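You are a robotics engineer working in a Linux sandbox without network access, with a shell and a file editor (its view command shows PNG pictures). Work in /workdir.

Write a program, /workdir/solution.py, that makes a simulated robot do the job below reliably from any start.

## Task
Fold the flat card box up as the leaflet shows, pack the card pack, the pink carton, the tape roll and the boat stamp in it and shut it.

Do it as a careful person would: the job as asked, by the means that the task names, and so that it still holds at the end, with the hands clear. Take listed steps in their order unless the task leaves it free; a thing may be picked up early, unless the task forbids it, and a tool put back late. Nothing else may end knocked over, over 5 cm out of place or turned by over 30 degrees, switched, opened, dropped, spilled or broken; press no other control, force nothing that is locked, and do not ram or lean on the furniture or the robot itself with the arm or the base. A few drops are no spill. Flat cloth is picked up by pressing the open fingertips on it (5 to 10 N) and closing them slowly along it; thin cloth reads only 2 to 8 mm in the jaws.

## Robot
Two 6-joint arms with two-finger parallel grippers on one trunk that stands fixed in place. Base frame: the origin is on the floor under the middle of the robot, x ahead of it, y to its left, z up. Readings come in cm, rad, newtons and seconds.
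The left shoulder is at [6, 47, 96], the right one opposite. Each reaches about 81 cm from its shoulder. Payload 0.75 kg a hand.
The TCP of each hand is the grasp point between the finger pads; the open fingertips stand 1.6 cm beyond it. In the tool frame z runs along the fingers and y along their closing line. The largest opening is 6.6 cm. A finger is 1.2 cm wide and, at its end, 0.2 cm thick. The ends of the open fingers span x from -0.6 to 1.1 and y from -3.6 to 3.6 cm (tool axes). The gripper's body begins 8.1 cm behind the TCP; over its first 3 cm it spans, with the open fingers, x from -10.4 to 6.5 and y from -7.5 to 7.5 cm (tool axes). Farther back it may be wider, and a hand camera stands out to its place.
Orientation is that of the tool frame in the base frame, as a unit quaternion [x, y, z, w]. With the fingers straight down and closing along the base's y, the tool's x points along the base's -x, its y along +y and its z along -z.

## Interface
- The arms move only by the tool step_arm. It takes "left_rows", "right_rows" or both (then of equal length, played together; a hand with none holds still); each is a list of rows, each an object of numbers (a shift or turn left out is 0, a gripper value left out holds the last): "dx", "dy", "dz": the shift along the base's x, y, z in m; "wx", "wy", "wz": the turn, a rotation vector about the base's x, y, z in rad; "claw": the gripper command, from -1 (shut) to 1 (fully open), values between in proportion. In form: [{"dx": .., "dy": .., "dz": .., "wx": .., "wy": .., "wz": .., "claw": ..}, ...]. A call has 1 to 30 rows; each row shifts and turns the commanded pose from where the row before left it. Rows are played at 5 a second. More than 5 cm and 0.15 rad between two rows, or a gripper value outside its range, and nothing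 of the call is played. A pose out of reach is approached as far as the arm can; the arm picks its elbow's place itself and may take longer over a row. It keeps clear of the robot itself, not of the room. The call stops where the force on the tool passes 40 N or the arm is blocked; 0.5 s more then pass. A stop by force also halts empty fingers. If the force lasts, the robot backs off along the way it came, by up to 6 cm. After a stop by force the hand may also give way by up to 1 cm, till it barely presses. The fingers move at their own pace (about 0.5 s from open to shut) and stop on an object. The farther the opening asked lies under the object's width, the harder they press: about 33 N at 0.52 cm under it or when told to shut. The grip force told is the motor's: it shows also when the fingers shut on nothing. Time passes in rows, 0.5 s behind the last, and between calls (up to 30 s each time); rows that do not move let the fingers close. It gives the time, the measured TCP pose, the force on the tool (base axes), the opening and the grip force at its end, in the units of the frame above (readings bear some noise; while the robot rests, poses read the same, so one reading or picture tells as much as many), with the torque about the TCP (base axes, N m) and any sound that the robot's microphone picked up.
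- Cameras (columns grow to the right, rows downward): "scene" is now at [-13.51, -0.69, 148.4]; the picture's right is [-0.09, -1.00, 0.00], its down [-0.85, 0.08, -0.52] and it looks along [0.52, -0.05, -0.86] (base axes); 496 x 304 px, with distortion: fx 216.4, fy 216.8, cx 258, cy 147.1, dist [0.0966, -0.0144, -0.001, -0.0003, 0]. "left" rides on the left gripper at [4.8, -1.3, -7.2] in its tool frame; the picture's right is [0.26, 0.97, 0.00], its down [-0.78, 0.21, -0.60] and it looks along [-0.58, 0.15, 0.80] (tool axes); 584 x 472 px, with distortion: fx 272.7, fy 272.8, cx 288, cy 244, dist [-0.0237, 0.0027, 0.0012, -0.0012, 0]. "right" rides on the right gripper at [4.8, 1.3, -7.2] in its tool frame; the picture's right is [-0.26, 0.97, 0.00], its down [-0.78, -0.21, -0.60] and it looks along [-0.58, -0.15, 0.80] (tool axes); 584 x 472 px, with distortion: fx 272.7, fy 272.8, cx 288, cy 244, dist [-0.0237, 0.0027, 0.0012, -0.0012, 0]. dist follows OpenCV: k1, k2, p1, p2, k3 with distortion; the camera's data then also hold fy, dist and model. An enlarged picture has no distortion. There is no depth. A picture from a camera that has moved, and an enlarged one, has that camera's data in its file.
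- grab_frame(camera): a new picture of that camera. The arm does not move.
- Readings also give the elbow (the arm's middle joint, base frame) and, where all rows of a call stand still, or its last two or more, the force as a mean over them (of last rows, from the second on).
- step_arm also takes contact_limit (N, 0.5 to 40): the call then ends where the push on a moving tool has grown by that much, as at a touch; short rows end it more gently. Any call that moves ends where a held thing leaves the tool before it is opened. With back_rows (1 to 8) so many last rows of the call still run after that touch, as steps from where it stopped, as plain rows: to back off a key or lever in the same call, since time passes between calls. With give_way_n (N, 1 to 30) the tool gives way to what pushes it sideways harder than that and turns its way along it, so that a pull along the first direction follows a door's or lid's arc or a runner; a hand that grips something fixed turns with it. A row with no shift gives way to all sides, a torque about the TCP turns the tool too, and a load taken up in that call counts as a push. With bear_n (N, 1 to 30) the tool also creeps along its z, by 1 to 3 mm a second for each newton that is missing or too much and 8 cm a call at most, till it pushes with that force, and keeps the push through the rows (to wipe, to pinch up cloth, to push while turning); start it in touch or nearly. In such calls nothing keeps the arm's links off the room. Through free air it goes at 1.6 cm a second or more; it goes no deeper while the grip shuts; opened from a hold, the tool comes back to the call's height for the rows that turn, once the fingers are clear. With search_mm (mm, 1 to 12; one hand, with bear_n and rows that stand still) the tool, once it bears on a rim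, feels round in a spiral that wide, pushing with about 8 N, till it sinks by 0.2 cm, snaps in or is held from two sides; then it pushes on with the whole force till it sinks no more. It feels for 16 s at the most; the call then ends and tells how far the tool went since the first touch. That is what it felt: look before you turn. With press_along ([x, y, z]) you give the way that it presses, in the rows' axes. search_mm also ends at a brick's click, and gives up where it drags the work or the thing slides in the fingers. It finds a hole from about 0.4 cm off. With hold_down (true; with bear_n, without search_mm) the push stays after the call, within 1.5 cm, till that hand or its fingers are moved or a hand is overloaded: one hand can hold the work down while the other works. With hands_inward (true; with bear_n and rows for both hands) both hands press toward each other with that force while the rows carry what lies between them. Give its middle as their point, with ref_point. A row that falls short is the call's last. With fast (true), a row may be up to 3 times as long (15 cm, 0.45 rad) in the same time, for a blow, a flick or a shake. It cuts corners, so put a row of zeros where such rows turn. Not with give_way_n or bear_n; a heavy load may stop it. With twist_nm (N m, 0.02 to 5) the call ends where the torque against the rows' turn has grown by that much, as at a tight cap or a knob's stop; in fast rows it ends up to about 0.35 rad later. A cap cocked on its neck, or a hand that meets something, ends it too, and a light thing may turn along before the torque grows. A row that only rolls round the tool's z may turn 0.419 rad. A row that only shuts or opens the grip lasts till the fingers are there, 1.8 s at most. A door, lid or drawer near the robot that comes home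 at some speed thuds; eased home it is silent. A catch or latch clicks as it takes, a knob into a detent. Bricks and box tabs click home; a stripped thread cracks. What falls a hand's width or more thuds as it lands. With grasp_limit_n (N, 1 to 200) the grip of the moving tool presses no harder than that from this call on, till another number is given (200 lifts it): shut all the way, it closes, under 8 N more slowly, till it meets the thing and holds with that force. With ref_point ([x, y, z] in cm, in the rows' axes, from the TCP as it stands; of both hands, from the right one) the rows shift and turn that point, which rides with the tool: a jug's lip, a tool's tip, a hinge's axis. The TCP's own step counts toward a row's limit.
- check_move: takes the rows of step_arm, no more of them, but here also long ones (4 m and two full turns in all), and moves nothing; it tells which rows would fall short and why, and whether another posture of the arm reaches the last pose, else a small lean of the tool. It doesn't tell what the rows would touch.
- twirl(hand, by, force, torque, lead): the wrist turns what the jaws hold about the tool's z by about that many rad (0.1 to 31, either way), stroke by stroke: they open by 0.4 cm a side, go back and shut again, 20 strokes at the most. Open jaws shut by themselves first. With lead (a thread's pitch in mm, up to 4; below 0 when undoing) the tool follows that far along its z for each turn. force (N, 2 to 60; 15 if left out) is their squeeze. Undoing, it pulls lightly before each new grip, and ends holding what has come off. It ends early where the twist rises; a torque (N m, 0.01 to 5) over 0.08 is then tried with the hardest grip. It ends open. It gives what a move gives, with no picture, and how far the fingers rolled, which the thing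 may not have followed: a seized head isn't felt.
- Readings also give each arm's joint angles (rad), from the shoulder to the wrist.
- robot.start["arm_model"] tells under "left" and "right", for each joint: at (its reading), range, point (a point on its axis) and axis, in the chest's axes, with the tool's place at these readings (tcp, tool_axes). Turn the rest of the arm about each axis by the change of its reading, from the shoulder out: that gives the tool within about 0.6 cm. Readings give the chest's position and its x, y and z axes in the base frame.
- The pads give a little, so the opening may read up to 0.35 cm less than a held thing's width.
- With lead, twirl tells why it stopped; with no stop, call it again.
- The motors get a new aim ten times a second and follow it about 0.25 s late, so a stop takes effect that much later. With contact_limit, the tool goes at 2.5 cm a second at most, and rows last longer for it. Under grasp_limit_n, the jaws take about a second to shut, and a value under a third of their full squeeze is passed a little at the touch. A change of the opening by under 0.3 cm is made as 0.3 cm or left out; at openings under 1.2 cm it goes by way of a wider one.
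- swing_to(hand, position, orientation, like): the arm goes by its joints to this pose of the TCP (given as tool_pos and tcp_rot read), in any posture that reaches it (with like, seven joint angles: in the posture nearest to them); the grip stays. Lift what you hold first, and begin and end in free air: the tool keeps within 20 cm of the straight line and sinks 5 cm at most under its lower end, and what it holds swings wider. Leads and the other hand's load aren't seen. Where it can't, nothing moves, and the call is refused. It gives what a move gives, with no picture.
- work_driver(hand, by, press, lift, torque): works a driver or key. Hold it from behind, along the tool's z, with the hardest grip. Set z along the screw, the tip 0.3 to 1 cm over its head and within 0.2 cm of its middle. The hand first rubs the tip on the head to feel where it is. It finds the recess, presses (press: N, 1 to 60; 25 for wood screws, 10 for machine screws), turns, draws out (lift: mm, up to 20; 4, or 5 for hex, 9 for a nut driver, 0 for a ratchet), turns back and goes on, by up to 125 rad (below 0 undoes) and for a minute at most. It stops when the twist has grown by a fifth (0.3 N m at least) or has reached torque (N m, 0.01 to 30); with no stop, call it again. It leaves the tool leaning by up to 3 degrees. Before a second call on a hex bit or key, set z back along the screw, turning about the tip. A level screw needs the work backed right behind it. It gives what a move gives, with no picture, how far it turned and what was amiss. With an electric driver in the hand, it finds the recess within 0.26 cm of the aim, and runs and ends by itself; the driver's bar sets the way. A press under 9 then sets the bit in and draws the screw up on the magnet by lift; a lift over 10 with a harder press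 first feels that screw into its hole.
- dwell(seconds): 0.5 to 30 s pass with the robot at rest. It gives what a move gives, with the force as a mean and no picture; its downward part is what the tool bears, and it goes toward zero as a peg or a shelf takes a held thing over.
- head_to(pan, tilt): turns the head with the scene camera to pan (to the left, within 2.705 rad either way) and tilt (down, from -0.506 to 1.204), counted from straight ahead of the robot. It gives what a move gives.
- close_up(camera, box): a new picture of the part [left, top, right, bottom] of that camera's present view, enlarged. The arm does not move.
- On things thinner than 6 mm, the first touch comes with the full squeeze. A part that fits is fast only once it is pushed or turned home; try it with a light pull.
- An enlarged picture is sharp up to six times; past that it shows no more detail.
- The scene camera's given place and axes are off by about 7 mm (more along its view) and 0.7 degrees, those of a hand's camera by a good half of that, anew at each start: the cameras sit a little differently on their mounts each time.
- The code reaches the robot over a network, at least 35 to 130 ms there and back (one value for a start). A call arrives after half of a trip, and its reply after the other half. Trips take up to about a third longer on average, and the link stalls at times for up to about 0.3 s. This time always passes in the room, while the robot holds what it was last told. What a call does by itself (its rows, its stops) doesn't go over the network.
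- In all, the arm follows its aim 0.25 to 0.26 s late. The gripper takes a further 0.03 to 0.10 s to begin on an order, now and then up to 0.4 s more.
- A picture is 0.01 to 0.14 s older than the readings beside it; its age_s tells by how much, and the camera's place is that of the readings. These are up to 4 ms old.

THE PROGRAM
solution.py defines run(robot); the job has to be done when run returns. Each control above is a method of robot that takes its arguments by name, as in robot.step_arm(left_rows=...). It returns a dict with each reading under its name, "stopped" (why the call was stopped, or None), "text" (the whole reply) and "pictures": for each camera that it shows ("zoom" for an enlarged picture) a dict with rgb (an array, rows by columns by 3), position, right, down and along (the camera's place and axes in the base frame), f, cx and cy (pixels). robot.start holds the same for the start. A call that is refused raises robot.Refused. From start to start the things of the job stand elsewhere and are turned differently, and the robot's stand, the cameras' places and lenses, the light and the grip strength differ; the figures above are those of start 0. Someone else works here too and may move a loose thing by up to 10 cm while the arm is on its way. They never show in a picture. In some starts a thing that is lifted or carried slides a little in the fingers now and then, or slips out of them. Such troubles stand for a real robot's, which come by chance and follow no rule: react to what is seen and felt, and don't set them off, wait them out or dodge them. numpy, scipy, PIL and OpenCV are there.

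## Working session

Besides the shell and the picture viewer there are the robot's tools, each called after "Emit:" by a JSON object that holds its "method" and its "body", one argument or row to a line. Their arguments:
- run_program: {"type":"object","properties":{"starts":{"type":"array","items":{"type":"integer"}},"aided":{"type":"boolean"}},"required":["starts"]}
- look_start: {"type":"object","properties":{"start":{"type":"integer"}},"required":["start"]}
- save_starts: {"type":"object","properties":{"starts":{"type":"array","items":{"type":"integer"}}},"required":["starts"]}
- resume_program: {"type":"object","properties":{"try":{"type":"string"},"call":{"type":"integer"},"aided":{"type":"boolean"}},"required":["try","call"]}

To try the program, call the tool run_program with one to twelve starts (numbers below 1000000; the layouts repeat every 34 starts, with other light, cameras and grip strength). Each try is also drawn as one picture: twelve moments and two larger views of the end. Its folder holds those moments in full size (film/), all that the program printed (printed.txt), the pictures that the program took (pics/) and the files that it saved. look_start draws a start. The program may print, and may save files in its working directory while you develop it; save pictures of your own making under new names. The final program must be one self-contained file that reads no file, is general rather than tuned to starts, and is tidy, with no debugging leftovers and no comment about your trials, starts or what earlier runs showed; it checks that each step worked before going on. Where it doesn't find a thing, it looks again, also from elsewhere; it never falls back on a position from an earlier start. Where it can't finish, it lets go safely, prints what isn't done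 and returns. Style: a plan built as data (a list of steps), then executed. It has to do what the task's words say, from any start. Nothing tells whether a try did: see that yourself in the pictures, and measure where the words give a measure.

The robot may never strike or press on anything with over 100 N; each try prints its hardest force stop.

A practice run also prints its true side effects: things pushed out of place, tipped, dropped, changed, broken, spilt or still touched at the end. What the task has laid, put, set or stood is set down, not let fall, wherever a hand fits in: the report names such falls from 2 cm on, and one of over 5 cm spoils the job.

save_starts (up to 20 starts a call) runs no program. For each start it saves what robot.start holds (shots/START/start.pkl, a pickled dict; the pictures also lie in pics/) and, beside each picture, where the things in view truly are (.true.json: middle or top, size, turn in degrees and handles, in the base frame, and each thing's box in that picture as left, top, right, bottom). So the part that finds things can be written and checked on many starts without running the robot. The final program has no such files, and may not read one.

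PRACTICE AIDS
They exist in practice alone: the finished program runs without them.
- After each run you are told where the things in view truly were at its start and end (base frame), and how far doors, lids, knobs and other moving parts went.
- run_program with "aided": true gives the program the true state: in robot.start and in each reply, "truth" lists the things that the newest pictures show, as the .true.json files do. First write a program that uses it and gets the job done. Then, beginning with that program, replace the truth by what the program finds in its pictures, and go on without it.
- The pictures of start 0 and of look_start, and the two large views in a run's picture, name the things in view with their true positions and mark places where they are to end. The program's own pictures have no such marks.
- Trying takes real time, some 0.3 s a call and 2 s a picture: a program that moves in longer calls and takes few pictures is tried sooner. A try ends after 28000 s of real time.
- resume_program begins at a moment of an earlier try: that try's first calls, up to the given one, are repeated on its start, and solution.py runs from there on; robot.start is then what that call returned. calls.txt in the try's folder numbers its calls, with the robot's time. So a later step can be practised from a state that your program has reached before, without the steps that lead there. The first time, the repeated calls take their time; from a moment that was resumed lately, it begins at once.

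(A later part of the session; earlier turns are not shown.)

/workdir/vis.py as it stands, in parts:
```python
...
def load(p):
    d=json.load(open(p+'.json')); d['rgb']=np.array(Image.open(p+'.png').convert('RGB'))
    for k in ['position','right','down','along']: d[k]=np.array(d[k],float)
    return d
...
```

```bash
cd /workdir; cat dev/sight.py dev/calib.py dev/cal.py dev/e18.py; cat tmp/off.py tmp/v.py tmp/c3.py
```

```text
# ---------------------------------------------------------------- pictures, and fitting the box to them

class View:
    """A picture without distortion, with the camera's place and its axes right, down and along."""

    def __init__(self, picture):
        self.f, self.centre = picture["f"], np.array([picture["cx"], picture["cy"]])
        self.position = np.array(picture["position"], float)
        self.axes = Rotation.from_matrix(np.stack([picture[key] for key in ("right", "down", "along")], 1)).as_matrix()
        rgb = np.asarray(picture["rgb"], np.float32)
        if "dist" in picture:
            K = np.array([[self.f, 0, self.centre[0]], [0, picture["fy"], self.centre[1]], [0, 0, 1]])
            plain = np.array([[self.f, 0, self.centre[0]], [0, self.f, self.centre[1]], [0, 0, 1]])
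            rgb = cv2.undistort(rgb, K, np.array(picture["dist"], float), None, plain)
        self.rgb = cv2.GaussianBlur(rgb, (0, 0), 0.7)
        self.clear = np.zeros(rgb.shape[:2], np.uint8)
        self.clear[3:-3, 3:-3] = 1
        red, _, blue = self.rgb.transpose(2, 0, 1)
        light = np.percentile(self.rgb.sum(2), 90)
        self.warm = (red - blue) / (self.rgb.sum(2) + 0.3 * light) / 0.14
        self.shade = np.log(red + 0.03 * light)

    def project(self, points, pose=None):
        position, axes = pose or (self.position, self.axes)
        q = (points - position) @ axes
        return self.f * q[..., :2] / np.maximum(q[..., 2:], 0.5) + self.centre

    def hide(self, points, margin):
        """Leave out the part of the picture that a convex body covers."""
        hull = cv2.convexHull(np.clip(self.project(points), -3000, 3000).astype(np.int32))
        cv2.fillConvexPoly(self.clear, hull, 0)
        cv2.polylines(self.clear, [hull], True, 0, 2 * margin)


def pick(image, pixels):
    return cv2.remap(image, pixels.astype(np.float32), None, cv2.INTER_LINEAR)


def rims():
    """Points along the edges of each panel: place, outward direction, edge number, and the crease it lies on."""
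    found, number = {}, 0
    for name, (_, _, _, outline) in PANELS.items():
        loops = [outline]
        if name == "floor":
            loops += [np.c_[oblong(u, u + 3.75, -6.25, -5.75), np.zeros(4)][::-1] for u in (-6.55, 2.8)]
        sense = np.sign(cv2.contourArea(outline[:, :2].astype(np.float32), True))
        rows = []
        for a, b in (pair for loop in loops for pair in zip(loop, np.roll(loop, -1, 0))):
            length, number = np.linalg.norm(b - a), number + 1
            out = sense * cross(b - a, UP) / length
            for t in np.arange(0.35, length - 0.3, 0.45):
                point = a + (b - a) * t / length
                beyond = tuple(map(float, (point + 0.02 * out)[:2]))
                joined = [other for other, panel in PANELS.items() if (panel[0] == name or other == PANELS[name][0])
                          and cv2.pointPolygonTest(panel[3][:, :2].astype(np.float32), beyond, False) > 0]
                crease = -1 if not joined else CREASES.index(name if joined[0] == PANELS[name][0] else joined[0])
                rows.append(np.r_[point, out, number, crease])
        found[name] = np.array(rows)
    return found


RIMS = rims()
FACES = {}
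for _name, _panel in PANELS.items():
    FACES[_name] = cv2.fillPoly(np.zeros((900, 600), np.uint8), [np.int32(np.round(_panel[3][:, :2] * 20 + (300, 340)))], 1)


def crossings(places, origin, points):
    """For each panel, how far along the ray from the origin to each point it is met (1 is at the point)."""
    met = []
    for name, (R, t) in places.items():
        o, d = (origin - t) @ R, (points - origin) @ R
        s = -o[2] / np.where(np.abs(d[:, 2]) < 1e-9, 1e-9, d[:, 2])
        cell = np.clip((o[:2] + s[:, None] * d[:, :2]) * 20 + (300.5, 340.5), 0, (599, 899)).astype(int)
        met.append(np.where((FACES[name][cell[:, 1], cell[:, 0]] > 0) & (s > 0), s, np.inf))
    return np.array(met)


class Edges:
    """The edges of the box that a view shows, and where the picture has them."""

    def __init__(self, view, box):
        self.view, self.local = view, {}
        places = {name: box.place(name) for name in PANELS}
        bent = np.r_[[abs(box.angles[name]) > 30 for name in CREASES], True]
        rows, owners = [], []
        for k, (name, (R, t)) in enumerate(places.items()):
            rim = RIMS[name][bent[RIMS[name][:, 7].astype(int)]].copy()
            rim[:, 2] = np.sign((view.position - t) @ R[:, 2]) * CARD / 2
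            rows.append(np.c_[rim, rim[:, :3] @ R.T + t, rim[:, 3:6] @ R.T, np.tile(R[:, 2], (len(rim), 1))])
            owners += [k] * len(rim)
        rows, owners = np.vstack(rows), np.array(owners)
        points, out, normal = rows[:, 8:11], rows[:, 11:14], rows[:, 14:17]
        rays = points - view.position
        distance = np.linalg.norm(rays, axis=1)
        pixels = view.project(points)
        tangent = view.project(points + 0.05 * np.cross(normal, out)) - pixels
        across = tangent[:, ::-1] * (1, -1) / (np.linalg.norm(tangent, axis=1, keepdims=True) + 1e-9)
        across *= np.sign(((view.project(points + 0.05 * out) - pixels) * across).sum(1))[:, None]
        met = crossings(places, view.position, points)
        met[owners, np.arange(len(owners))] = np.inf
        over_deck = points[:, 0] - rays[:, 0] * (points[:, 2] - DECK_Z) / np.minimum(rays[:, 2], -1e-6)
        seen = ((met.min(0) > 1 - 0.25 / distance) & (rays @ view.axes[:, 2] > 2) & (over_deck > DECK_X + 1.0)
                & (np.abs((rays * normal).sum(1)) > 0.12 * distance) & (pick(view.clear, pixels[None])[0] > 0))
        beside = points + (across @ view.axes[:, :2].T) * 0.22
        self.free = np.isinf(crossings(places, view.position, beside).min(0))[seen]
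        self.owners, self.local, self.number = owners[seen], rows[seen, :3], rows[seen, 6]
        self.pixels, self.across, self.scale = pixels[seen], across[seen], view.f / distance[seen]

    def points(self, box):
        places = [box.place(name) for name in PANELS]
        R, t = np.array([p[0] for p in places])[self.owners], np.array([p[1] for p in places])[self.owners]
        return np.einsum("nij,nj->ni", R, self.local) + t

    def strengths(self, reach):
        """How much each pixel on a line across each edge looks like that edge."""
        offsets = np.arange(-reach - 2, reach + 3)
        lines = self.pixels[:, None] + offsets[None, :, None] * self.across[:, None]
        warm, shade, clear = (pick(image, lines) for image in (self.view.warm, self.view.shade, self.view.clear))

        def step(a):
            return (a[:, :-4] + 2 * a[:, 1:-3] - 2 * a[:, 3:-1] - a[:, 4:]) / 3

        carded = np.clip(2 * warm[:, :-4], 0, 1) * clear[:, :-4] * clear[:, 4:]
        return carded * np.tanh(2 * np.where(self.free[:, None], np.maximum(0, step(warm) + 0.2 * step(shade)),
                                             1.5 * np.abs(step(shade))))

    def match(self, reach):
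        """Find each edge within `reach` pixels of where it is expected."""
        raw = self.strengths(reach)
        pooled = raw.copy()
        for shift in (-1, 1):
            pooled += 0.5 * np.roll(raw, shift, 0) * (np.roll(self.number, shift) == self.number)[:, None]
        offsets = np.arange(-reach, reach + 1)
        best = np.clip((pooled * np.exp(-0.5 * (offsets / reach) ** 2)).argmax(1), 1, 2 * reach - 1)
        a, b, c = (pooled[np.arange(len(best)), best + i] for i in (-1, 0, 1))
        self.found = offsets[best] + np.clip(0.5 * (a - c) / np.minimum(a - 2 * b + c, -1e-6), -1, 1)
        self.weight = np.clip(b - 0.15, 0, 1)
        return self

    def misses(self, box, pose=None):
        return ((self.view.project(self.points(box), pose) - self.pixels) * self.across).sum(1) - self.found


def solve(misses, x, prior, weight, noise, rounds=3):
    """Robust least squares. `prior` is the information matrix that holds x to zero."""
    for _ in range(rounds):
        e = misses(x)
        J = np.array([(misses(x + d) - e) / 1e-4 for d in np.eye(len(x)) * 1e-4]).T
        for _ in range(2):
            w = weight / noise ** 2 / (1 + (e / noise) ** 2) ** 1.5
            information = J.T @ (J * w[:, None]) + prior
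            step = -np.linalg.solve(information, J.T @ (w * e) + prior @ x)
            x, e = x + step, e + J @ step
    return x, information


# ---------------------------------------------------------------- learning the errors of arms and cameras

ERRORS = np.r_[np.radians([1.5, 1, 1, 3, 2.5, 3]), 1.3, 1.3, 0.3, np.radians([0.5, 0.5]), [0.6] * 3, np.radians([0.4] * 3)]


class Shot:
    """A picture of a hand's camera with the joint readings that go with it."""

    def __init__(self, hand):
        self.hand, self.picture = hand, hand.bot.call("grab_frame", camera=hand.side)["pictures"][hand.side]
        self.q, self.opening, self.reading = hand.q, hand.opening, hand.reading
        self.plain = View(self.picture)

    def camera(self, errors):
        (p0, R0), (p, R) = self.reading, Arm(*self.hand.build, errors).pose(self.q)
        return p + R @ ((self.plain.position - p0) @ R0 + errors[11:14]), R @ turn(errors[14:]) @ R0.T @ self.plain.axes

    def view(self, margin=10):
        view, (p, R) = View(self.picture), self.hand.arm.pose(self.q)
        view.position, view.axes = self.camera(self.hand.errors)
        finger = np.array([(x, y, z) for xs, ys, z in (((-0.5, 1), (0, 0.3), 1.7), ((-1.6, 1.9), (0, 3.6), -4), ((-1.6, 1.9), (0,), -6))
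                           for x in xs for y in ys])
        for side in (1, -1):
            view.hide(p + ((finger + (0, self.opening / 2, 0)) * (1, side, 1)) @ R.T, margin)
        return view


def fit_camera(view, box, reaches=(50, 35, 22, 12, 6, 4, 3), spread=(1.5, 0.06)):
    """Move a view's camera till the box lies as in its picture. Returns the share of edges found, and the information."""
    position, axes, x = view.position, view.axes, np.zeros(6)

    def pose(x):
        return position + x[:3], turn(x[3:]) @ axes

    for reach in reaches:
        edges = Edges(view, box).match(reach)
        x, information = solve(lambda x: edges.misses(box, pose(x)), x, np.diag(np.repeat(spread, 3) ** -2.0),
                               0.15 * edges.weight, max(1, reach / 2.5), 2)
        view.position, view.axes = pose(x)
    return (edges.weight * (np.abs(edges.misses(box)) < 1.5)).sum() / max(80, len(edges.weight)), information


def shown_share(hand, pose, dots):
    """Roughly which share of these points the hand's camera shows clear of the fingers."""
    q = (dots - pose[0]) @ pose[1] - (4.8, 0, -7.2)
    depth = np.maximum(q @ (-0.58, 0, 0.81), 1e-3)
    down = q @ (-0.81, 0, -0.58) / depth
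    return ((np.abs(q[:, 1]) < depth) & (down > -0.85) & (down < 0.1)).mean()


def viewpoints(hand, box, count):
    """Poses, as unlike each other as may be, from which the hand's camera shows most of the box."""
    random, dots, found = np.random.default_rng(0), box.dots(), []
    toward = unit((hand.arm.shoulder - box.middle) * (1, 1, 0))
    for _ in range(4000):
        place = box.middle + 9 * toward + random.uniform((-12, -12, 7), (12, 12, 14))
        pose = at(place, leaning(heading(random.uniform(0, 360)), heading(random.uniform(0, 360)) * random.uniform(0, 48)), OPEN)
        if shown_share(hand, pose, dots) > 0.65 and strain(hand, pose, dots, True)[0] < 0.2:
            found.append(pose)
    if len(found) < count:
        raise Trouble(f"the {hand.side} hand finds no view of the box")
    qs = np.array([hand.arm.joints(*pose[:2]) for pose in found]) * (3, 2, 2, 1, 1.5, 0.7)
    chosen = [int(qs[:, 5].argmin())]
    while len(chosen) < count:
        chosen.append(int(np.linalg.norm(qs[:, None] - qs[chosen], axis=2).min(1).argmax()))
    return [found[i] for i in sorted(chosen, key=lambda i: qs[i, 5])]


def fit_hand(hand, shots, box):
    """Find the hand's errors from its pictures of the box. Returns how many pictures agree with them."""
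    for margin in (25, 10):
        fits = []
        for shot in shots:
            view = shot.view(margin)
            share, information = fit_camera(view, box)
            if share > 0.6:
                scatter = np.linalg.inv(information) + np.diag(np.repeat((0.05, 0.002), 3) ** 2)
                fits.append((shot, view, np.linalg.cholesky(np.linalg.inv(scatter)).T))
        if len(fits) < 4:
            return 0

        def misses(errors):
            return np.concatenate([whiten @ np.r_[position - view.position, rotvec(axes @ view.axes.T)]
                                   for shot, view, whiten in fits for position, axes in [shot.camera(errors)]])

        errors = hand.errors
        for noise in (50, 10, 3):
            errors, _ = solve(misses, errors, np.diag(ERRORS ** -2), noise ** 2, noise, 2)
        hand.correct(errors)
    return int((np.abs(misses(errors)).reshape(-1, 6).max(1) < 4).sum())
CAL={(1, 'right'): [0.0246, 0.0081, -0.0057, -0.0692, -0.0657, -0.011, -1.4231, 0.1332, 0.0969, -0.0095, 0.0075, 0.0293, 0.1802, -0.2763, -0.0044, -0.0002, -0.0004], (1, 'left'): [0.0169, -0.0029, 0.0079, -0.0513, 0.0004, -0.0225, 0.2606, 0.2204, 0.0758, -0.0054, -0.0036, -0.5419, 0.2393, 0.0889, 0.0057, 0.0036, -0.0005], (2, 'right'): [-0.0052, -0.0033, -0.0053, 0.0172, -0.0008, -0.0457, -0.2696, -0.147, 0.0418, -0.0002, -0.0036, -0.364, 0.0034, -0.2126, 0.0053, 0.0023, -0.0008], (2, 'left'): [-0.0155, -0.0104, -0.0016, 0.0612, -0.0348, 0.0329, -0.6264, -0.5109, -0.0187, 0.0025, -0.0085, 0.1715, -0.2962, -0.4615, 0.0014, -0.0, 0.0007], (42, 'right'): [-0.0159, 0.0008, 0.0045, 0.0511, 0.0067, -0.0617, 0.1615, -0.0995, 0.1358, 0.0012, -0.0034, -1.2502, -0.2223, 1.5867, 0.002, -0.0041, -0.0012], (42, 'left'): [0.0025, -0.0033, 0.0013, -0.0109, 0.0123, 0.0006, 0.2871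, 0.112, 0.1269, -0.0001, -0.0012, 0.4999, -0.3436, -0.1736, -0.0039, 0.0017, 0.0002]}
def job(b):
    L,H=b.left,b.right; park(L); park(H); X=see(b); rng=np.random.default_rng(int(X.middle[0]*10))
    for w in (130,110): DATA.append(dict(tag='scene',pic=snap(b,X.middle+X.axes[:,1]*4,w),truth=dict(TRUTH)))
    rim=X.dots(); al=np.array([-0.58,0,0.8])
    for h in (H,L):
        n=0
        while n<36:
            P=np.array([rng.uniform(24,46),rng.uniform(-14,12) if h is H else rng.uniform(-2,28),rng.uniform(80,90)])
            pose=at(P,leaning(heading(rng.uniform(0,360)),heading(rng.uniform(0,360))*rng.uniform(0,48)),6.6)
            if strain(h,pose,rim,True)[0]>0.5: continue
            p,R,_=pose; q=(rim-p)@R-[4.8,0,-7.2]; d=q@al; a=q[:,1]/d; c=(q@[-0.8,0,-0.58])/d
            if ((d>0)&(abs(a)<1)&(c>-0.85)&(c<0.1)).mean()<0.6: continue
            try: travel(h,pose,rim)
            except Trouble as e: log(e); continue
            r=b.call('grab_frame',camera=h.side); n+=1
            DATA.append(dict(tag='hand',cam=r['pictures'][h.side],pose=h.pose,play=h.play,truth=dict(TRUTH),side=h.side,joints=b.last[h.side+'_joint angles'],command=h.command,F=h.force))
        park(h)
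import sys,pickle,os
os.chdir('/workdir/tmp')
src=''.join(open('/workdir/dev/%s.py'%n).read() for n in 'core box plan fold dbg x'.split())
exec(src)
class Fake: start=pickle.load(open('/workdir/shots/1/start.pkl','rb'))
b=setup(Fake); L,H=b.left,b.right
def log(*a): pass
def BX(s,t,yaw,**a): return Box(fromst(s,t),about(UP,yaw),{k.replace('_',' '):v for k,v in a.items()})
def pair(h,make,S,dots,X,panel,spots,pdots=None):
    A=rate(h,make,S,dots)
    if not A: return 'A-'
    B=rate(b.other(h),pin_stroke(X,panel),pin_settings(spots),X.dots() if pdots is None else pdots)
    if not B: return 'B-'
    try: s=best_pair(A,B,'')
    except Trouble: return 'AB'
    a=[x for x in A if x[1]==s[0]][0]; c=[x for x in B if x[1]==s[1]][0]
    return '%.2f %s %s'%(a[0]+c[0]+crowding(a[2],c[2])**2,s[0],s[1])
def tmax(X): return max(st(p)[1] for p in X.dots() if st(p)[0]>9)
import sys,pickle,os,time
os.chdir('/workdir/tmp')
exec(''.join(open('/workdir/dev/%s.py'%n).read() for n in 'core box plan fold sight calib dbg x'.split()))
class Fake: start=pickle.load(open('/workdir/shots/1/start.pkl','rb'))
b=setup(Fake); L,H=b.left,b.right
def log(*a): pass
def data(r): return pickle.load(open('/workdir/runs/%s/data.pkl'%r,'rb'))
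def flat(T):
    X=Box(Z,np.eye(3)); A=[];B=[]
    for n in CREASES:
        if n in T: A.append(X.hinge(n)[0][:2]); B.append(T[n]['pivot'][:2])
    A,B=np.array(A),np.array(B); a,c=A-A.mean(0),B-B.mean(0); yaw=np.arctan2((a[:,0]*c[:,1]-a[:,1]*c[:,0]).sum(),(a*c).sum()); R=about(UP,np.degrees(yaw))
    return Box(np.r_[B.mean(0)-R[:2,:2]@A.mean(0),74.14],R)
def draw(v,X,k=1):
    im=np.ascontiguousarray(v.rgb[...,::-1].astype(np.uint8)); im[v.clear==0,0]=90; im=cv2.resize(im,None,fx=k,fy=k,interpolation=cv2.INTER_CUBIC); E=Edges(v,X)
    for p,f in zip(E.pixels,E.free): cv2.circle(im,tuple(int(x) for x in (p+.5)*k),1 if k>1.4 else 1,(0,0,255) if f else (255,0,0),-1)
    return im
def mont(T,n,k=1,out='a'):
    T=[cv2.resize(t,T[0].shape[1::-1]) for t in T]
    while len(T)%n: T.append(T[0]*0)
    cv2.imwrite('/workdir/tmp/%s.png'%out,cv2.resize(np.vstack([np.hstack(T[i:i+n]) for i in range(0,len(T),n)]),None,fx=k,fy=k,interpolation=cv2.INTER_AREA))
def handview(cam,pose,w=6.6):
    v=View(cam); p,R=pose
    for s in (1,-1): v.hide(p+np.array([(x,s*(w/2+y),z) for x,y,z in ((-.5,0,1.7),(1,0,1.7),(-.5,.3,1.7),(1,.3,1.7),(-1.6,0,-6),(1.9,0,-6),(-1.6,3.6,-4),(1.9,3.6,-4))])@R.T,10)
    return v
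def fitcam(v,X,reaches=(50,35,22,12,6,4,3)):
    p0,R0=v.position.copy(),v.axes.copy(); x=np.zeros(6)
    pose=lambda x:(p0+x[:3],turn(x[3:])@R0)
    for r in reaches:
        E=Edges(v,X).match(r); x,I=solve(lambda x:E.misses(X,pose(x)),x,np.diag(1/np.r_[[1.5]*3,[.06]*3]**2),E.weight*.1*(1 if r<10 else 2),max(1,r/2.5),2); v.position,v.axes=pose(x)
    e=E.misses(X); return x,I,(E.weight*(abs(e)<1.5)).sum()/len(e),np.sqrt(np.average(np.minimum(e*e,4),weights=E.weight)),E
exec(open('/workdir/tmp/v.py').read())
CAL={}
for r in sys.argv[1:]:
  D=data(r); X=flat(D[-1]['truth'])
  for h in (H,L):
    S=[]
    for d in D:
        if d['tag']=='hand' and d['side']==h.side:
            s=Shot.__new__(Shot); s.hand,s.picture,s.reading,s.opening=h,d['cam'],d['pose'],6.6; s.q=h.motors.joints(*s.reading); s.plain=View(s.picture); S.append(s)
    h.correct(np.zeros(17)); t0=time.time(); n=fit_hand(h,S,X); full=h.arm; CAL[(int(r.split('start')[1]),h.side)]=[round(float(x),4) for x in h.errors]
    print(r,h.side,n,np.degrees(h.errors[:6]),h.errors[6:9],h.errors[11:14],round(time.time()-t0))
    qs=np.array([s.q for s in S])*(3,2,2,1,1.5,.7)
    test=[full.joints(*at(np.array([x,y*(1 if h is L else -1)+5,76.]),leaning(heading(sp),heading(a)*25))[:2]) for x in (26,40) for y in (0,10) for sp in (0,130,250) for a in (0,90,180,270)]
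    test=[q for q in test if full.slack(q)>0.05]
    for k in (8,12):
        c=[int(qs[:,5].argmin())]
        while len(c)<k: c.append(int(np.linalg.norm(qs[:,None]-qs[c],axis=2).min(1).argmax()))
        h.correct(np.zeros(17)); n=fit_hand(h,[S[i] for i in c],X); e=np.array([h.arm.pose(q)[0]-full.pose(q)[0] for q in test]); print('   ',k,n,np.sqrt((e**2).mean(0)),abs(e).max(0))
open('/workdir/dev/cal.py','w').write('CAL='+repr(CAL)+'\n')
t0=time.time(); print(len(viewpoints(H,X,12)),len(viewpoints(L,X,12)),time.time()-t0)
```

View /workdir/start0/pics/000_scene.png

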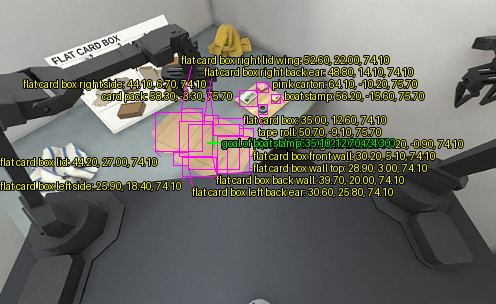

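```bash
cd /workdir; ls pics runs start0 start0/pics tmp/o1 | head -100; cat mont.py vis.py
```

```text
tmp/o1

pics:

runs:
003_start0
004_start0
005_start0
006_start0
007_start0
008_start0
009_start0
010_start0
011_start0
012_start0
013_start0
014_start0
015_start0
016_start0
017_start1
018_start1
019_start1
020_start1
020_start2
020_start4
021_start7
022_start1
023_start1
024_start1
024_start7
025_start1
025_start7
026_start1
027_start1
028_start1
029_start1
030_start1
031_start1
032_start1
033_start1
033_start2
033_start42

start0:
pics

start0/pics:
000_left.json
000_left.png
000_right.json
000_right.png
000_scene.json
000_scene.png
import sys
from PIL import Image, ImageDraw
# usage: mont.py out cols scale files...
out,cols,sc=sys.argv[1],int(sys.argv[2]),float(sys.argv[3]); fs=sys.argv[4:]
ims=[Image.open(f).convert('RGB') for f in fs]
ims=[i.resize((int(i.width*sc),int(i.height*sc)),Image.LANCZOS) for i in ims]
w=max(i.width for i in ims); h=max(i.height for i in ims)
W=Image.new('RGB',(w*cols,h*((len(ims)+cols-1)//cols)))
for k,(i,f) in enumerate(zip(ims,fs)):
    ImageDraw.Draw(i).text((3,3),f.split('/')[-1],fill=(255,255,0)); W.paste(i,(w*(k%cols),h*(k//cols)))
W.save(out)
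import json, numpy as np, cv2
from PIL import Image
def load(p):
    d=json.load(open(p+'.json')); d['rgb']=np.array(Image.open(p+'.png').convert('RGB'))
    for k in ['position','right','down','along']: d[k]=np.array(d[k],float)
    return d
def proj(c,P):
    P=np.asarray(P,float); q=P-c['position']
    x=q@c['right']; y=q@c['down']; z=q@c['along']
    x=x/z; y=y/z
    if c.get('dist') is not None:
        k1,k2,p1,p2,k3=c['dist']; r2=x*x+y*y; g=1+k1*r2+k2*r2*r2+k3*r2**3
        x,y=x*g+2*p1*x*y+p2*(r2+2*x*x), y*g+p1*(r2+2*y*y)+2*p2*x*y
    return np.stack([c['f']*x+c['cx'],c.get('fy',c['f'])*y+c['cy']],-1)
def rect(c,o,yaw,z,u0,u1,v0,v1,s):
    u,v=np.meshgrid(np.arange(u0,u1,1/s),np.arange(v1,v0,-1/s))
    P=np.stack([o[0]+u*np.cos(yaw)-v*np.sin(yaw),o[1]+u*np.sin(yaw)+v*np.cos(yaw),np.full_like(u,z)],-1)
    p=proj(c,P).astype(np.float32)
    return cv2.remap(c['rgb'],p[...,0],p[...,1],cv2.INTER_CUBIC)
```

```bash
cd /workdir; ls runs/003_start0 runs/003_start0/pics runs/004_start0/pics runs/031_start1 tmp/o1; cat runs/031_start1/log.txt | cut -c1-220; python3 -c "
import json
d=json.load(open('shots/1/pics/000_scene.true.json'))
for t in (d if isinstance(d,list) else d.get('things',d)): print(t)
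"
```

```text
tmp/o1

runs/003_start0:
calls.txt
film
film.png
pics
printed.txt
solution.py

runs/003_start0/pics:
000_left.json
000_left.png
000_right.json
000_right.png
000_scene.json
000_scene.png
003_scene.json
003_scene.png
005_scene.json
005_scene.png
006_zoom.json
006_zoom.png
008_zoom.json
008_zoom.png
009_zoom.json
009_zoom.png

runs/004_start0/pics:
000_left.json
000_left.png
000_right.json
000_right.png
000_scene.json
000_scene.png
003_zoom.json
003_zoom.png
004_zoom.json
004_zoom.png
005_zoom.json
005_zoom.png
008_left.json
008_left.png
010_left.json
010_left.png

runs/031_start1:
calls.txt
data.pkl
film
film.png
log.txt
pics
printed.txt
solution.py
drag [20.58 18.17] -44.0
left [-1.98 14.68  0.17] [-1.98 14.68  0.17] w 0.0 18.6 [-9.  0.  5.] {} [31.1, 3.0, 74.1] -48.0 0
right [ 3.59 -1.19  0.24] [ 3.59 -1.19  0.24] w 0.0 18.7 [-2. 12.  9.] {} [31.1, 3.0, 74.1] -48.0 0
drag [ 9.9  19.94] -48.00000000000001
left [-2.01 14.73  0.19] [-2.01 14.73  0.19] w 0.0 18.9 [-8.  2.  9.] {} [29.7, 1.8, 74.1] -50.0 0
right [ 3.61 -1.53  0.23] [ 3.61 -1.53  0.23] w 0.0 18.5 [-1. 11.  8.] {} [29.7, 1.8, 74.1] -50.0 0
drag [ 8.13 19.73] -50.0
LOOK 21  [ 7.85 19.59] yaw -50 z 74.2 tilt 0 {}
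   chose start [0.   0.02 0.07] ((0, 1), (-6, 4, 0, 0, 135))
   26 pin l [-6.94  3.96  0.08] err [0. 0. 0.] w 0.0 18.7 [ 1. -1. 27.] [ 7.85 19.59] yaw -50 z 74.1 tilt 0 {}
   settled 2 0.16 [0.16 0.59 0.34 0.1  0.19 0.18]
   31 . r [10.97 -9.08  0.43] err [ 0.8 -0.1 -0.4] w 2.42 3.0 [ 6.  5. -6.] [ 7.85 19.59] yaw -50 z 74.1 tilt 0 {'rse': 3, 'rfer': -6}
   32 . r [10.71 -9.54  1.7 ] err [ 1.3 -0.1  0.2] w 0.63 12.0 [ 9. -8.  9.] [ 8.13 19.45] yaw -49 z 74.1 tilt 0 {'rse': 51, 'rfer': -7}
   33 . r [10.03 -9.93  1.18] err [ 1.9  0.2 -0.2] w 0.21 23.4 [ 11. -15.   0.] [ 8.56 19.73] yaw -47 z 74.4 tilt 0 {'rse': 91, 'rfer': 6}
   34 . r [ 9.97 -9.87  1.07] err [ 1.7  0.3 -0.5] w 0.21 24.0 [ 4.  7. -8.] [ 8.56 19.73] yaw -47 z 74.2 tilt 0 {'rse': 89, 'rfer': 4}
   35 . r [ 9.99 -8.4   1.83] err [0.2 0.8 0.5] w 0.21 24.0 [-0. -0.  5.] [ 8.13 19.45] yaw -50 z 74.1 tilt 0 {'rse': 57, 'rfer': -4}
   36 . r [12.98 -9.13  5.41] err [0.1 0.1 0.1] w 3.0 0.2 [-0.  4. -5.] [ 8.13 19.45] yaw -50 z 74.1 tilt 0 {'rse': 48}
LOOK 42  [ 8.2  19.23] yaw -50 z 74.1 tilt 0 {'rse': 48}
   chose carry [0.1 0.  0. ] ((-10, -1), None)
   settled 1 0.17 [0.14 0.56 0.33 0.04 0.2  0.08]
   47 . r [10.66  1.11  2.25] err [0.9 0.1 1.1] w 3.34 0.0 [  8. -26.  24.] [ 8.2  19.23] yaw -50 z 74.1 tilt 0 {'rse': 48}
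   48 . r [10.1   1.32  1.91] err [0.1 0.6 0.7] w 0.21 23.7 [ 2. -2.  9.] [ 8.2  18.95] yaw -48 z 74.1 tilt 0 {'rse': 52}
   49 . r [10.12  1.14  1.9 ] err [-0.2  0.1  0.7] w 0.21 23.8 [ -1. -11.   8.] [11.46 18.95] yaw -47 z 74.1 tilt 0 {'rse': 52}
   50 . r [9.84 1.06 2.08] err [-0.5  0.1  0.8] w 2.83 0.0 [  1. -11.  13.] [11.53 18.88] yaw -47 z 74.1 tilt 0 {'rse': 48}
   51 . r [13.85 -0.33  4.57] err [ 0.2 -0.3 -0.3] w 3.0 0.0 [ 1. 10. -6.] [11.53 18.88] yaw -47 z 74.1 tilt 0 {'rse': 48}
LOOK 55  [11.53 18.88] yaw -47 z 74.1 tilt 0 {'rse': 48}
   chose break [0.2  0.11 0.  ] ((-20, 1), (-11, 4, 15, 45, 270))
   60 pin l [-11.47   3.78  -0.03] err [0. 0. 0.] w 0.0 19.2 [-1.  2. 32.] [11.53 18.88] yaw -47 z 74.2 tilt 0 {'rse': 48}
   settled 0 0.11 [0.14 0.53 0.35 0.03 0.2  0.09]
STOP stopped in row 4 (right hand): the force on the tool passed its limit at 40 N (the readings are from after the
end 63
TROUBLE stopped
{'name': 'flat card box', 'centre': [37.4, 11.7, 74.1], 'size': [17.3, 13.3, 0.3], 'yaw': -44.0, 'tilt': 0, 'foot_top_z': [74.0, 74.3], 'box': [242, 109, 287, 145]}
{'name': 'card pack', 'centre': [59.2, -4.0, 75.7], 'size': [7.0, 5.0, 1.6], 'yaw': -43.0, 'tilt': 0, 'foot_top_z': [74.9, 76.5], 'box': [296, 89, 314, 104]}
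{'name': 'flat card box inside', 'top': [37.5, 11.8, 74.3], 'size': [14.6, 9.6], 'yaw': -44.0}
{'name': 'pink carton', 'centre': [65.4, -10.5, 75.7], 'size': [4.0, 4.0, 1.6], 'yaw': -54.0, 'tilt': 0, 'foot_top_z': [74.9, 76.5], 'box': [313, 85, 325, 95]}
{'name': 'tape roll', 'centre': [52.0, -10.2, 75.7], 'size': [4.0, 4.0, 1.6], 'yaw': 133.0, 'tilt': 0, 'foot_top_z': [74.9, 76.5], 'box': [310, 105, 320, 114]}
{'name': 'boat stamp', 'centre': [57.8, -16.4, 75.7], 'size': [3.6, 2.8, 1.7], 'yaw': -37.0, 'tilt': 0, 'foot_top_z': [74.9, 76.6], 'box': [325, 98, 331, 107]}
{'name': 'flat card box right front ear', 'centre': [38.8, -2.3, 74.1], 'handles': [[37.1, -3.5, 74.1]], 'moves': 'turns', 'axis': [-0.72, 0.7, 0.0], 'pivot': [40.8, -0.4, 74.1], 'now': -0.0, 'shut_open': [90.0, 0.0], 'box': [288, 123, 300, 136]}
{'name': 'flat card box left front ear', 'centre': [23.4, 12.8, 74.1], 'handles': [[22.6, 10.7, 74.1]], 'moves': 'turns', 'axis': [-0.72, 0.7, 0.0], 'pivot': [25.2, 14.8, 74.1], 'now': -0.0, 'shut_open': [90.0, 0.0], 'box': [248, 145, 261, 154]}
{'name': 'flat card box front wall', 'centre': [31.3, 5.4, 74.1], 'moves': 'turns', 'axis': [-0.72, 0.7, 0.0], 'pivot': [32.8, 7.0, 74.1], 'now': -0.0, 'shut_open': [90.0, 0.0], 'box': [256, 128, 292, 153]}
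{'name': 'flat card box wall top', 'centre': [29.5, 3.6, 74.1], 'moves': 'turns', 'axis': [-0.72, 0.7, 0.0], 'pivot': [29.8, 3.9, 74.1], 'now': -0.0, 'shut_open': [90.0, 0.0], 'box': [262, 135, 293, 153]}
{'name': 'flat card box inner wall', 'centre': [27.8, 1.9, 74.1], 'handles': [[26.9, 0.9, 74.1]], 'moves': 'turns', 'axis': [-0.72, 0.7, 0.0], 'pivot': [29.3, 3.4, 74.1], 'now': 0.0, 'shut_open': [90.0, 0.0], 'box': [262, 136, 298, 157]}
{'name': 'flat card box left side', 'centre': [29.7, 19.3, 74.1], 'moves': 'turns', 'axis': [0.7, 0.72, 0.0], 'pivot': [31.2, 17.8, 74.1], 'now': 0.0, 'shut_open': [90.0, 0.0], 'box': [234, 124, 256, 149]}
{'name': 'flat card box left back ear', 'centre': [35.8, 25.5, 74.1], 'handles': [[37.7, 26.2, 74.1]], 'moves': 'turns', 'axis': [0.72, -0.7, 0.0], 'pivot': [34.0, 23.8, 74.1], 'now': 0.0, 'shut_open': [90.0, 0.0], 'box': [231, 117, 241, 128]}
{'name': 'flat card box right side', 'centre': [45.2, 4.2, 74.1], 'moves': 'turns', 'axis': [-0.7, -0.72, 0.0], 'pivot': [43.6, 5.7, 74.1], 'now': 0.0, 'shut_open': [90.0, 0.0], 'box': [272, 106, 294, 128]}
{'name': 'flat card box back wall', 'centre': [43.6, 18.0, 74.1], 'moves': 'turns', 'axis': [0.72, -0.7, 0.0], 'pivot': [42.1, 16.5, 74.1], 'now': -0.0, 'shut_open': [90.0, 0.0], 'box': [237, 103, 271, 124]}
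{'name': 'goods board', 'centre': [58.0, -10.0, 74.4], 'size': [17.0, 19.0, 0.9], 'yaw': -47.0, 'tilt': 0, 'foot_top_z': [74.0, 74.9], 'box': [291, 83, 342, 122]}
```

```bash
cd /workdir; python3 mont.py tmp/a.png 2 1.4 runs/003_start0/pics/00[689]_zoom.png runs/004_start0/pics/003_zoom.png; python3 -c "
from PIL import Image; print(Image.open('tmp/a.png').size)"
```

```text
(1388, 854)
```

View /workdir/tmp/a.png

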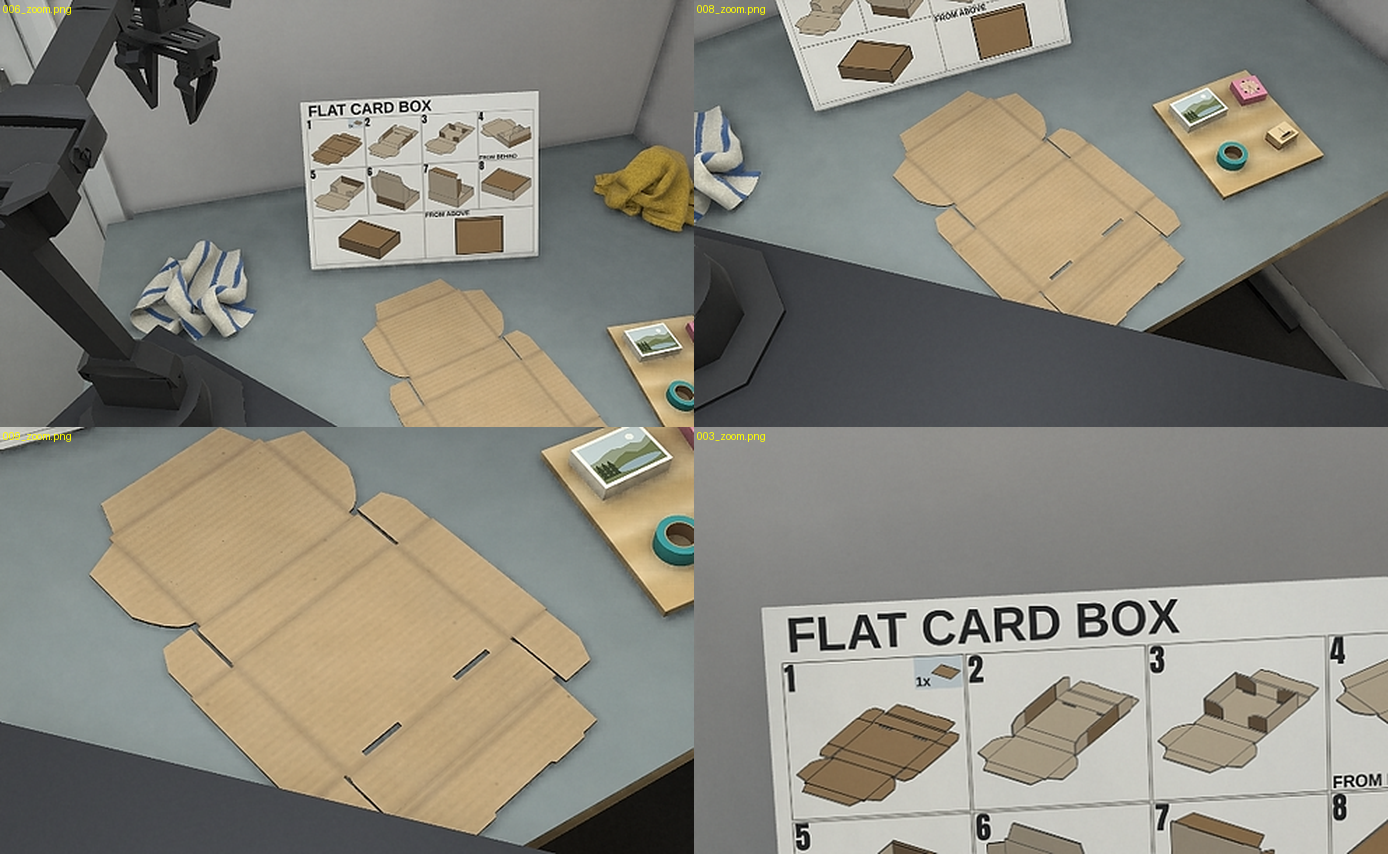

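```bash
cd /workdir; python3 mont.py tmp/a.png 2 1.4 runs/004_start0/pics/00[345]_zoom.png runs/004_start0/pics/010_left.png; python3 -c "
from PIL import Image; print(Image.open('tmp/a.png').size)"
```

```text
(1634, 1320)
```

View /workdir/tmp/a.png

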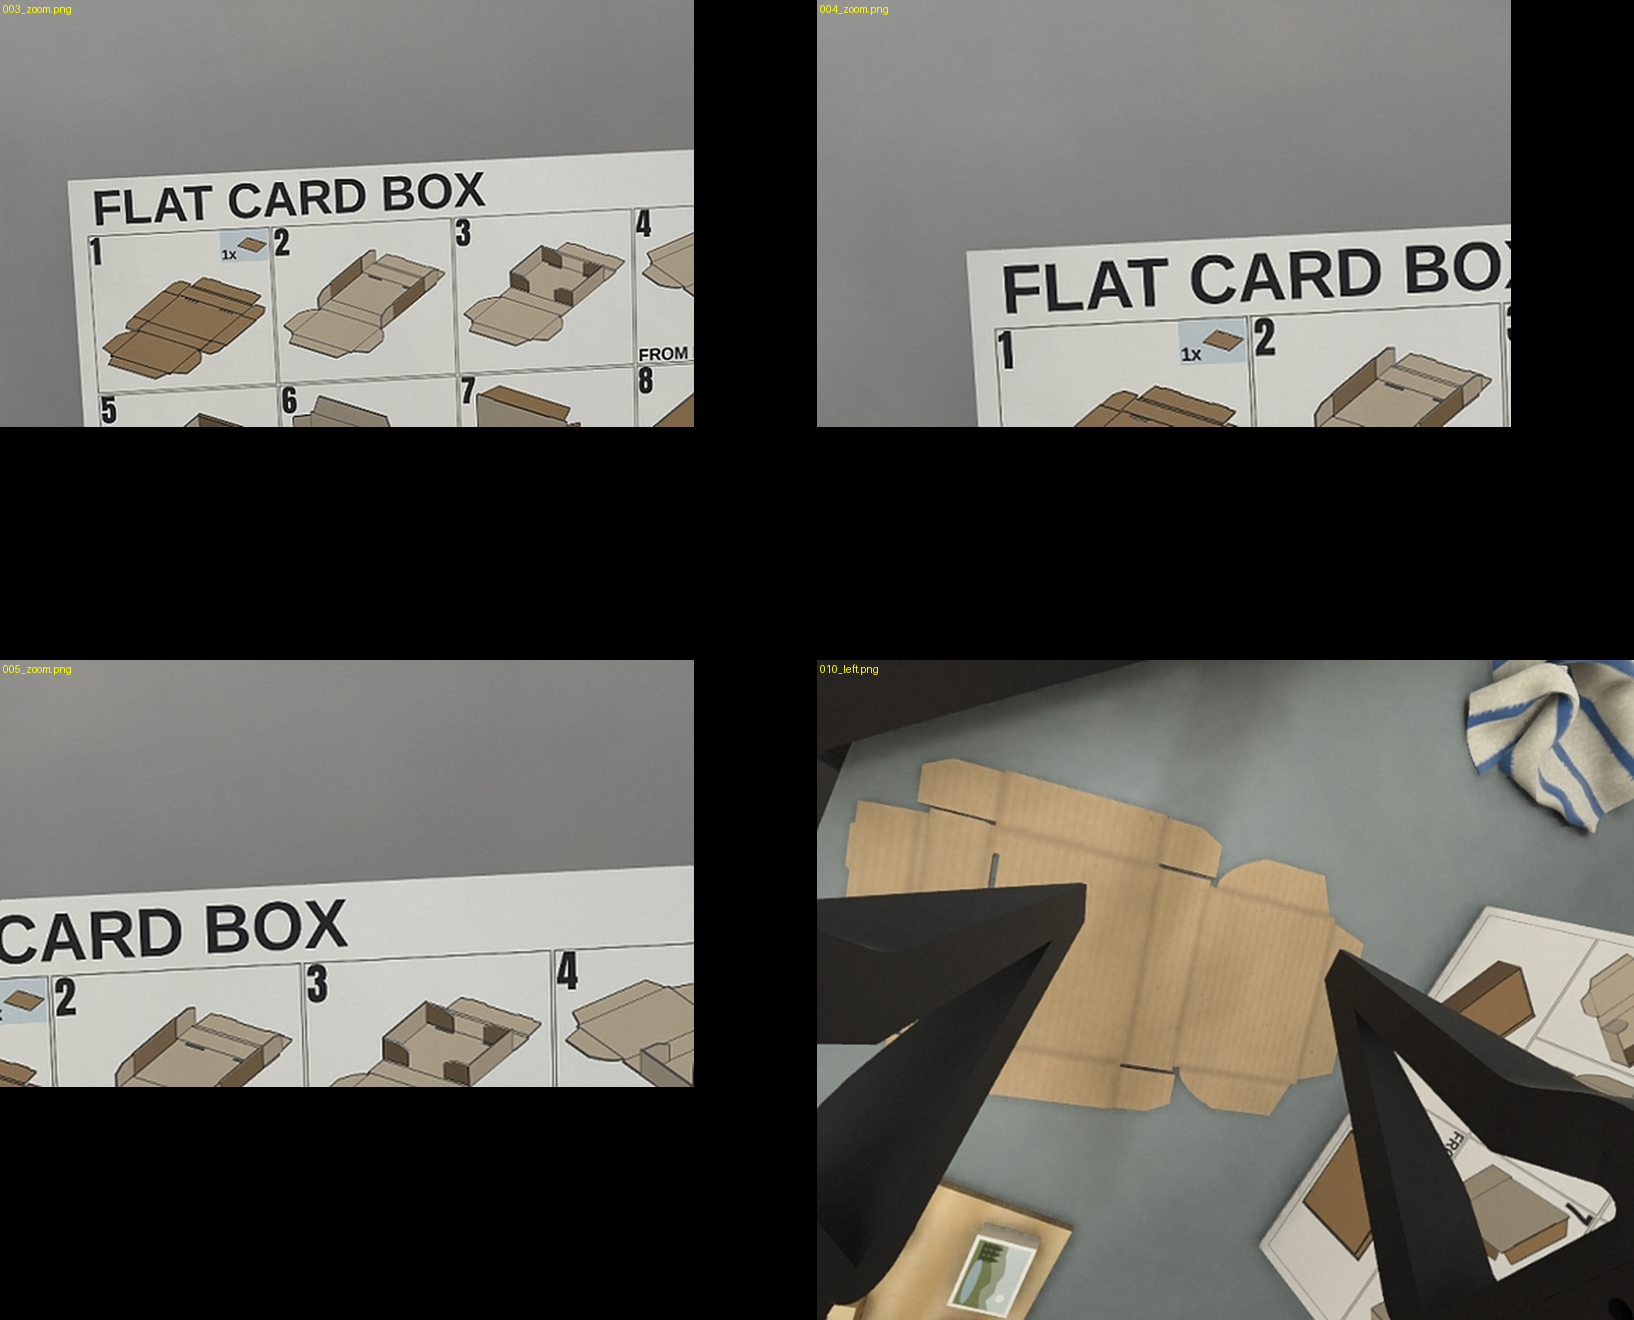

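```bash
cd /workdir; ls runs/005_start0/pics | grep png; python3 mont.py tmp/a.png 3 1.0 $(ls runs/005_start0/pics/*zoom.png | head -9)
```

```text
000_left.png
000_right.png
000_scene.png
003_zoom.png
004_zoom.png
007_left.png
008_zoom.png
009_zoom.png
010_zoom.png
011_zoom.png
013_left.png
016_left.png
```

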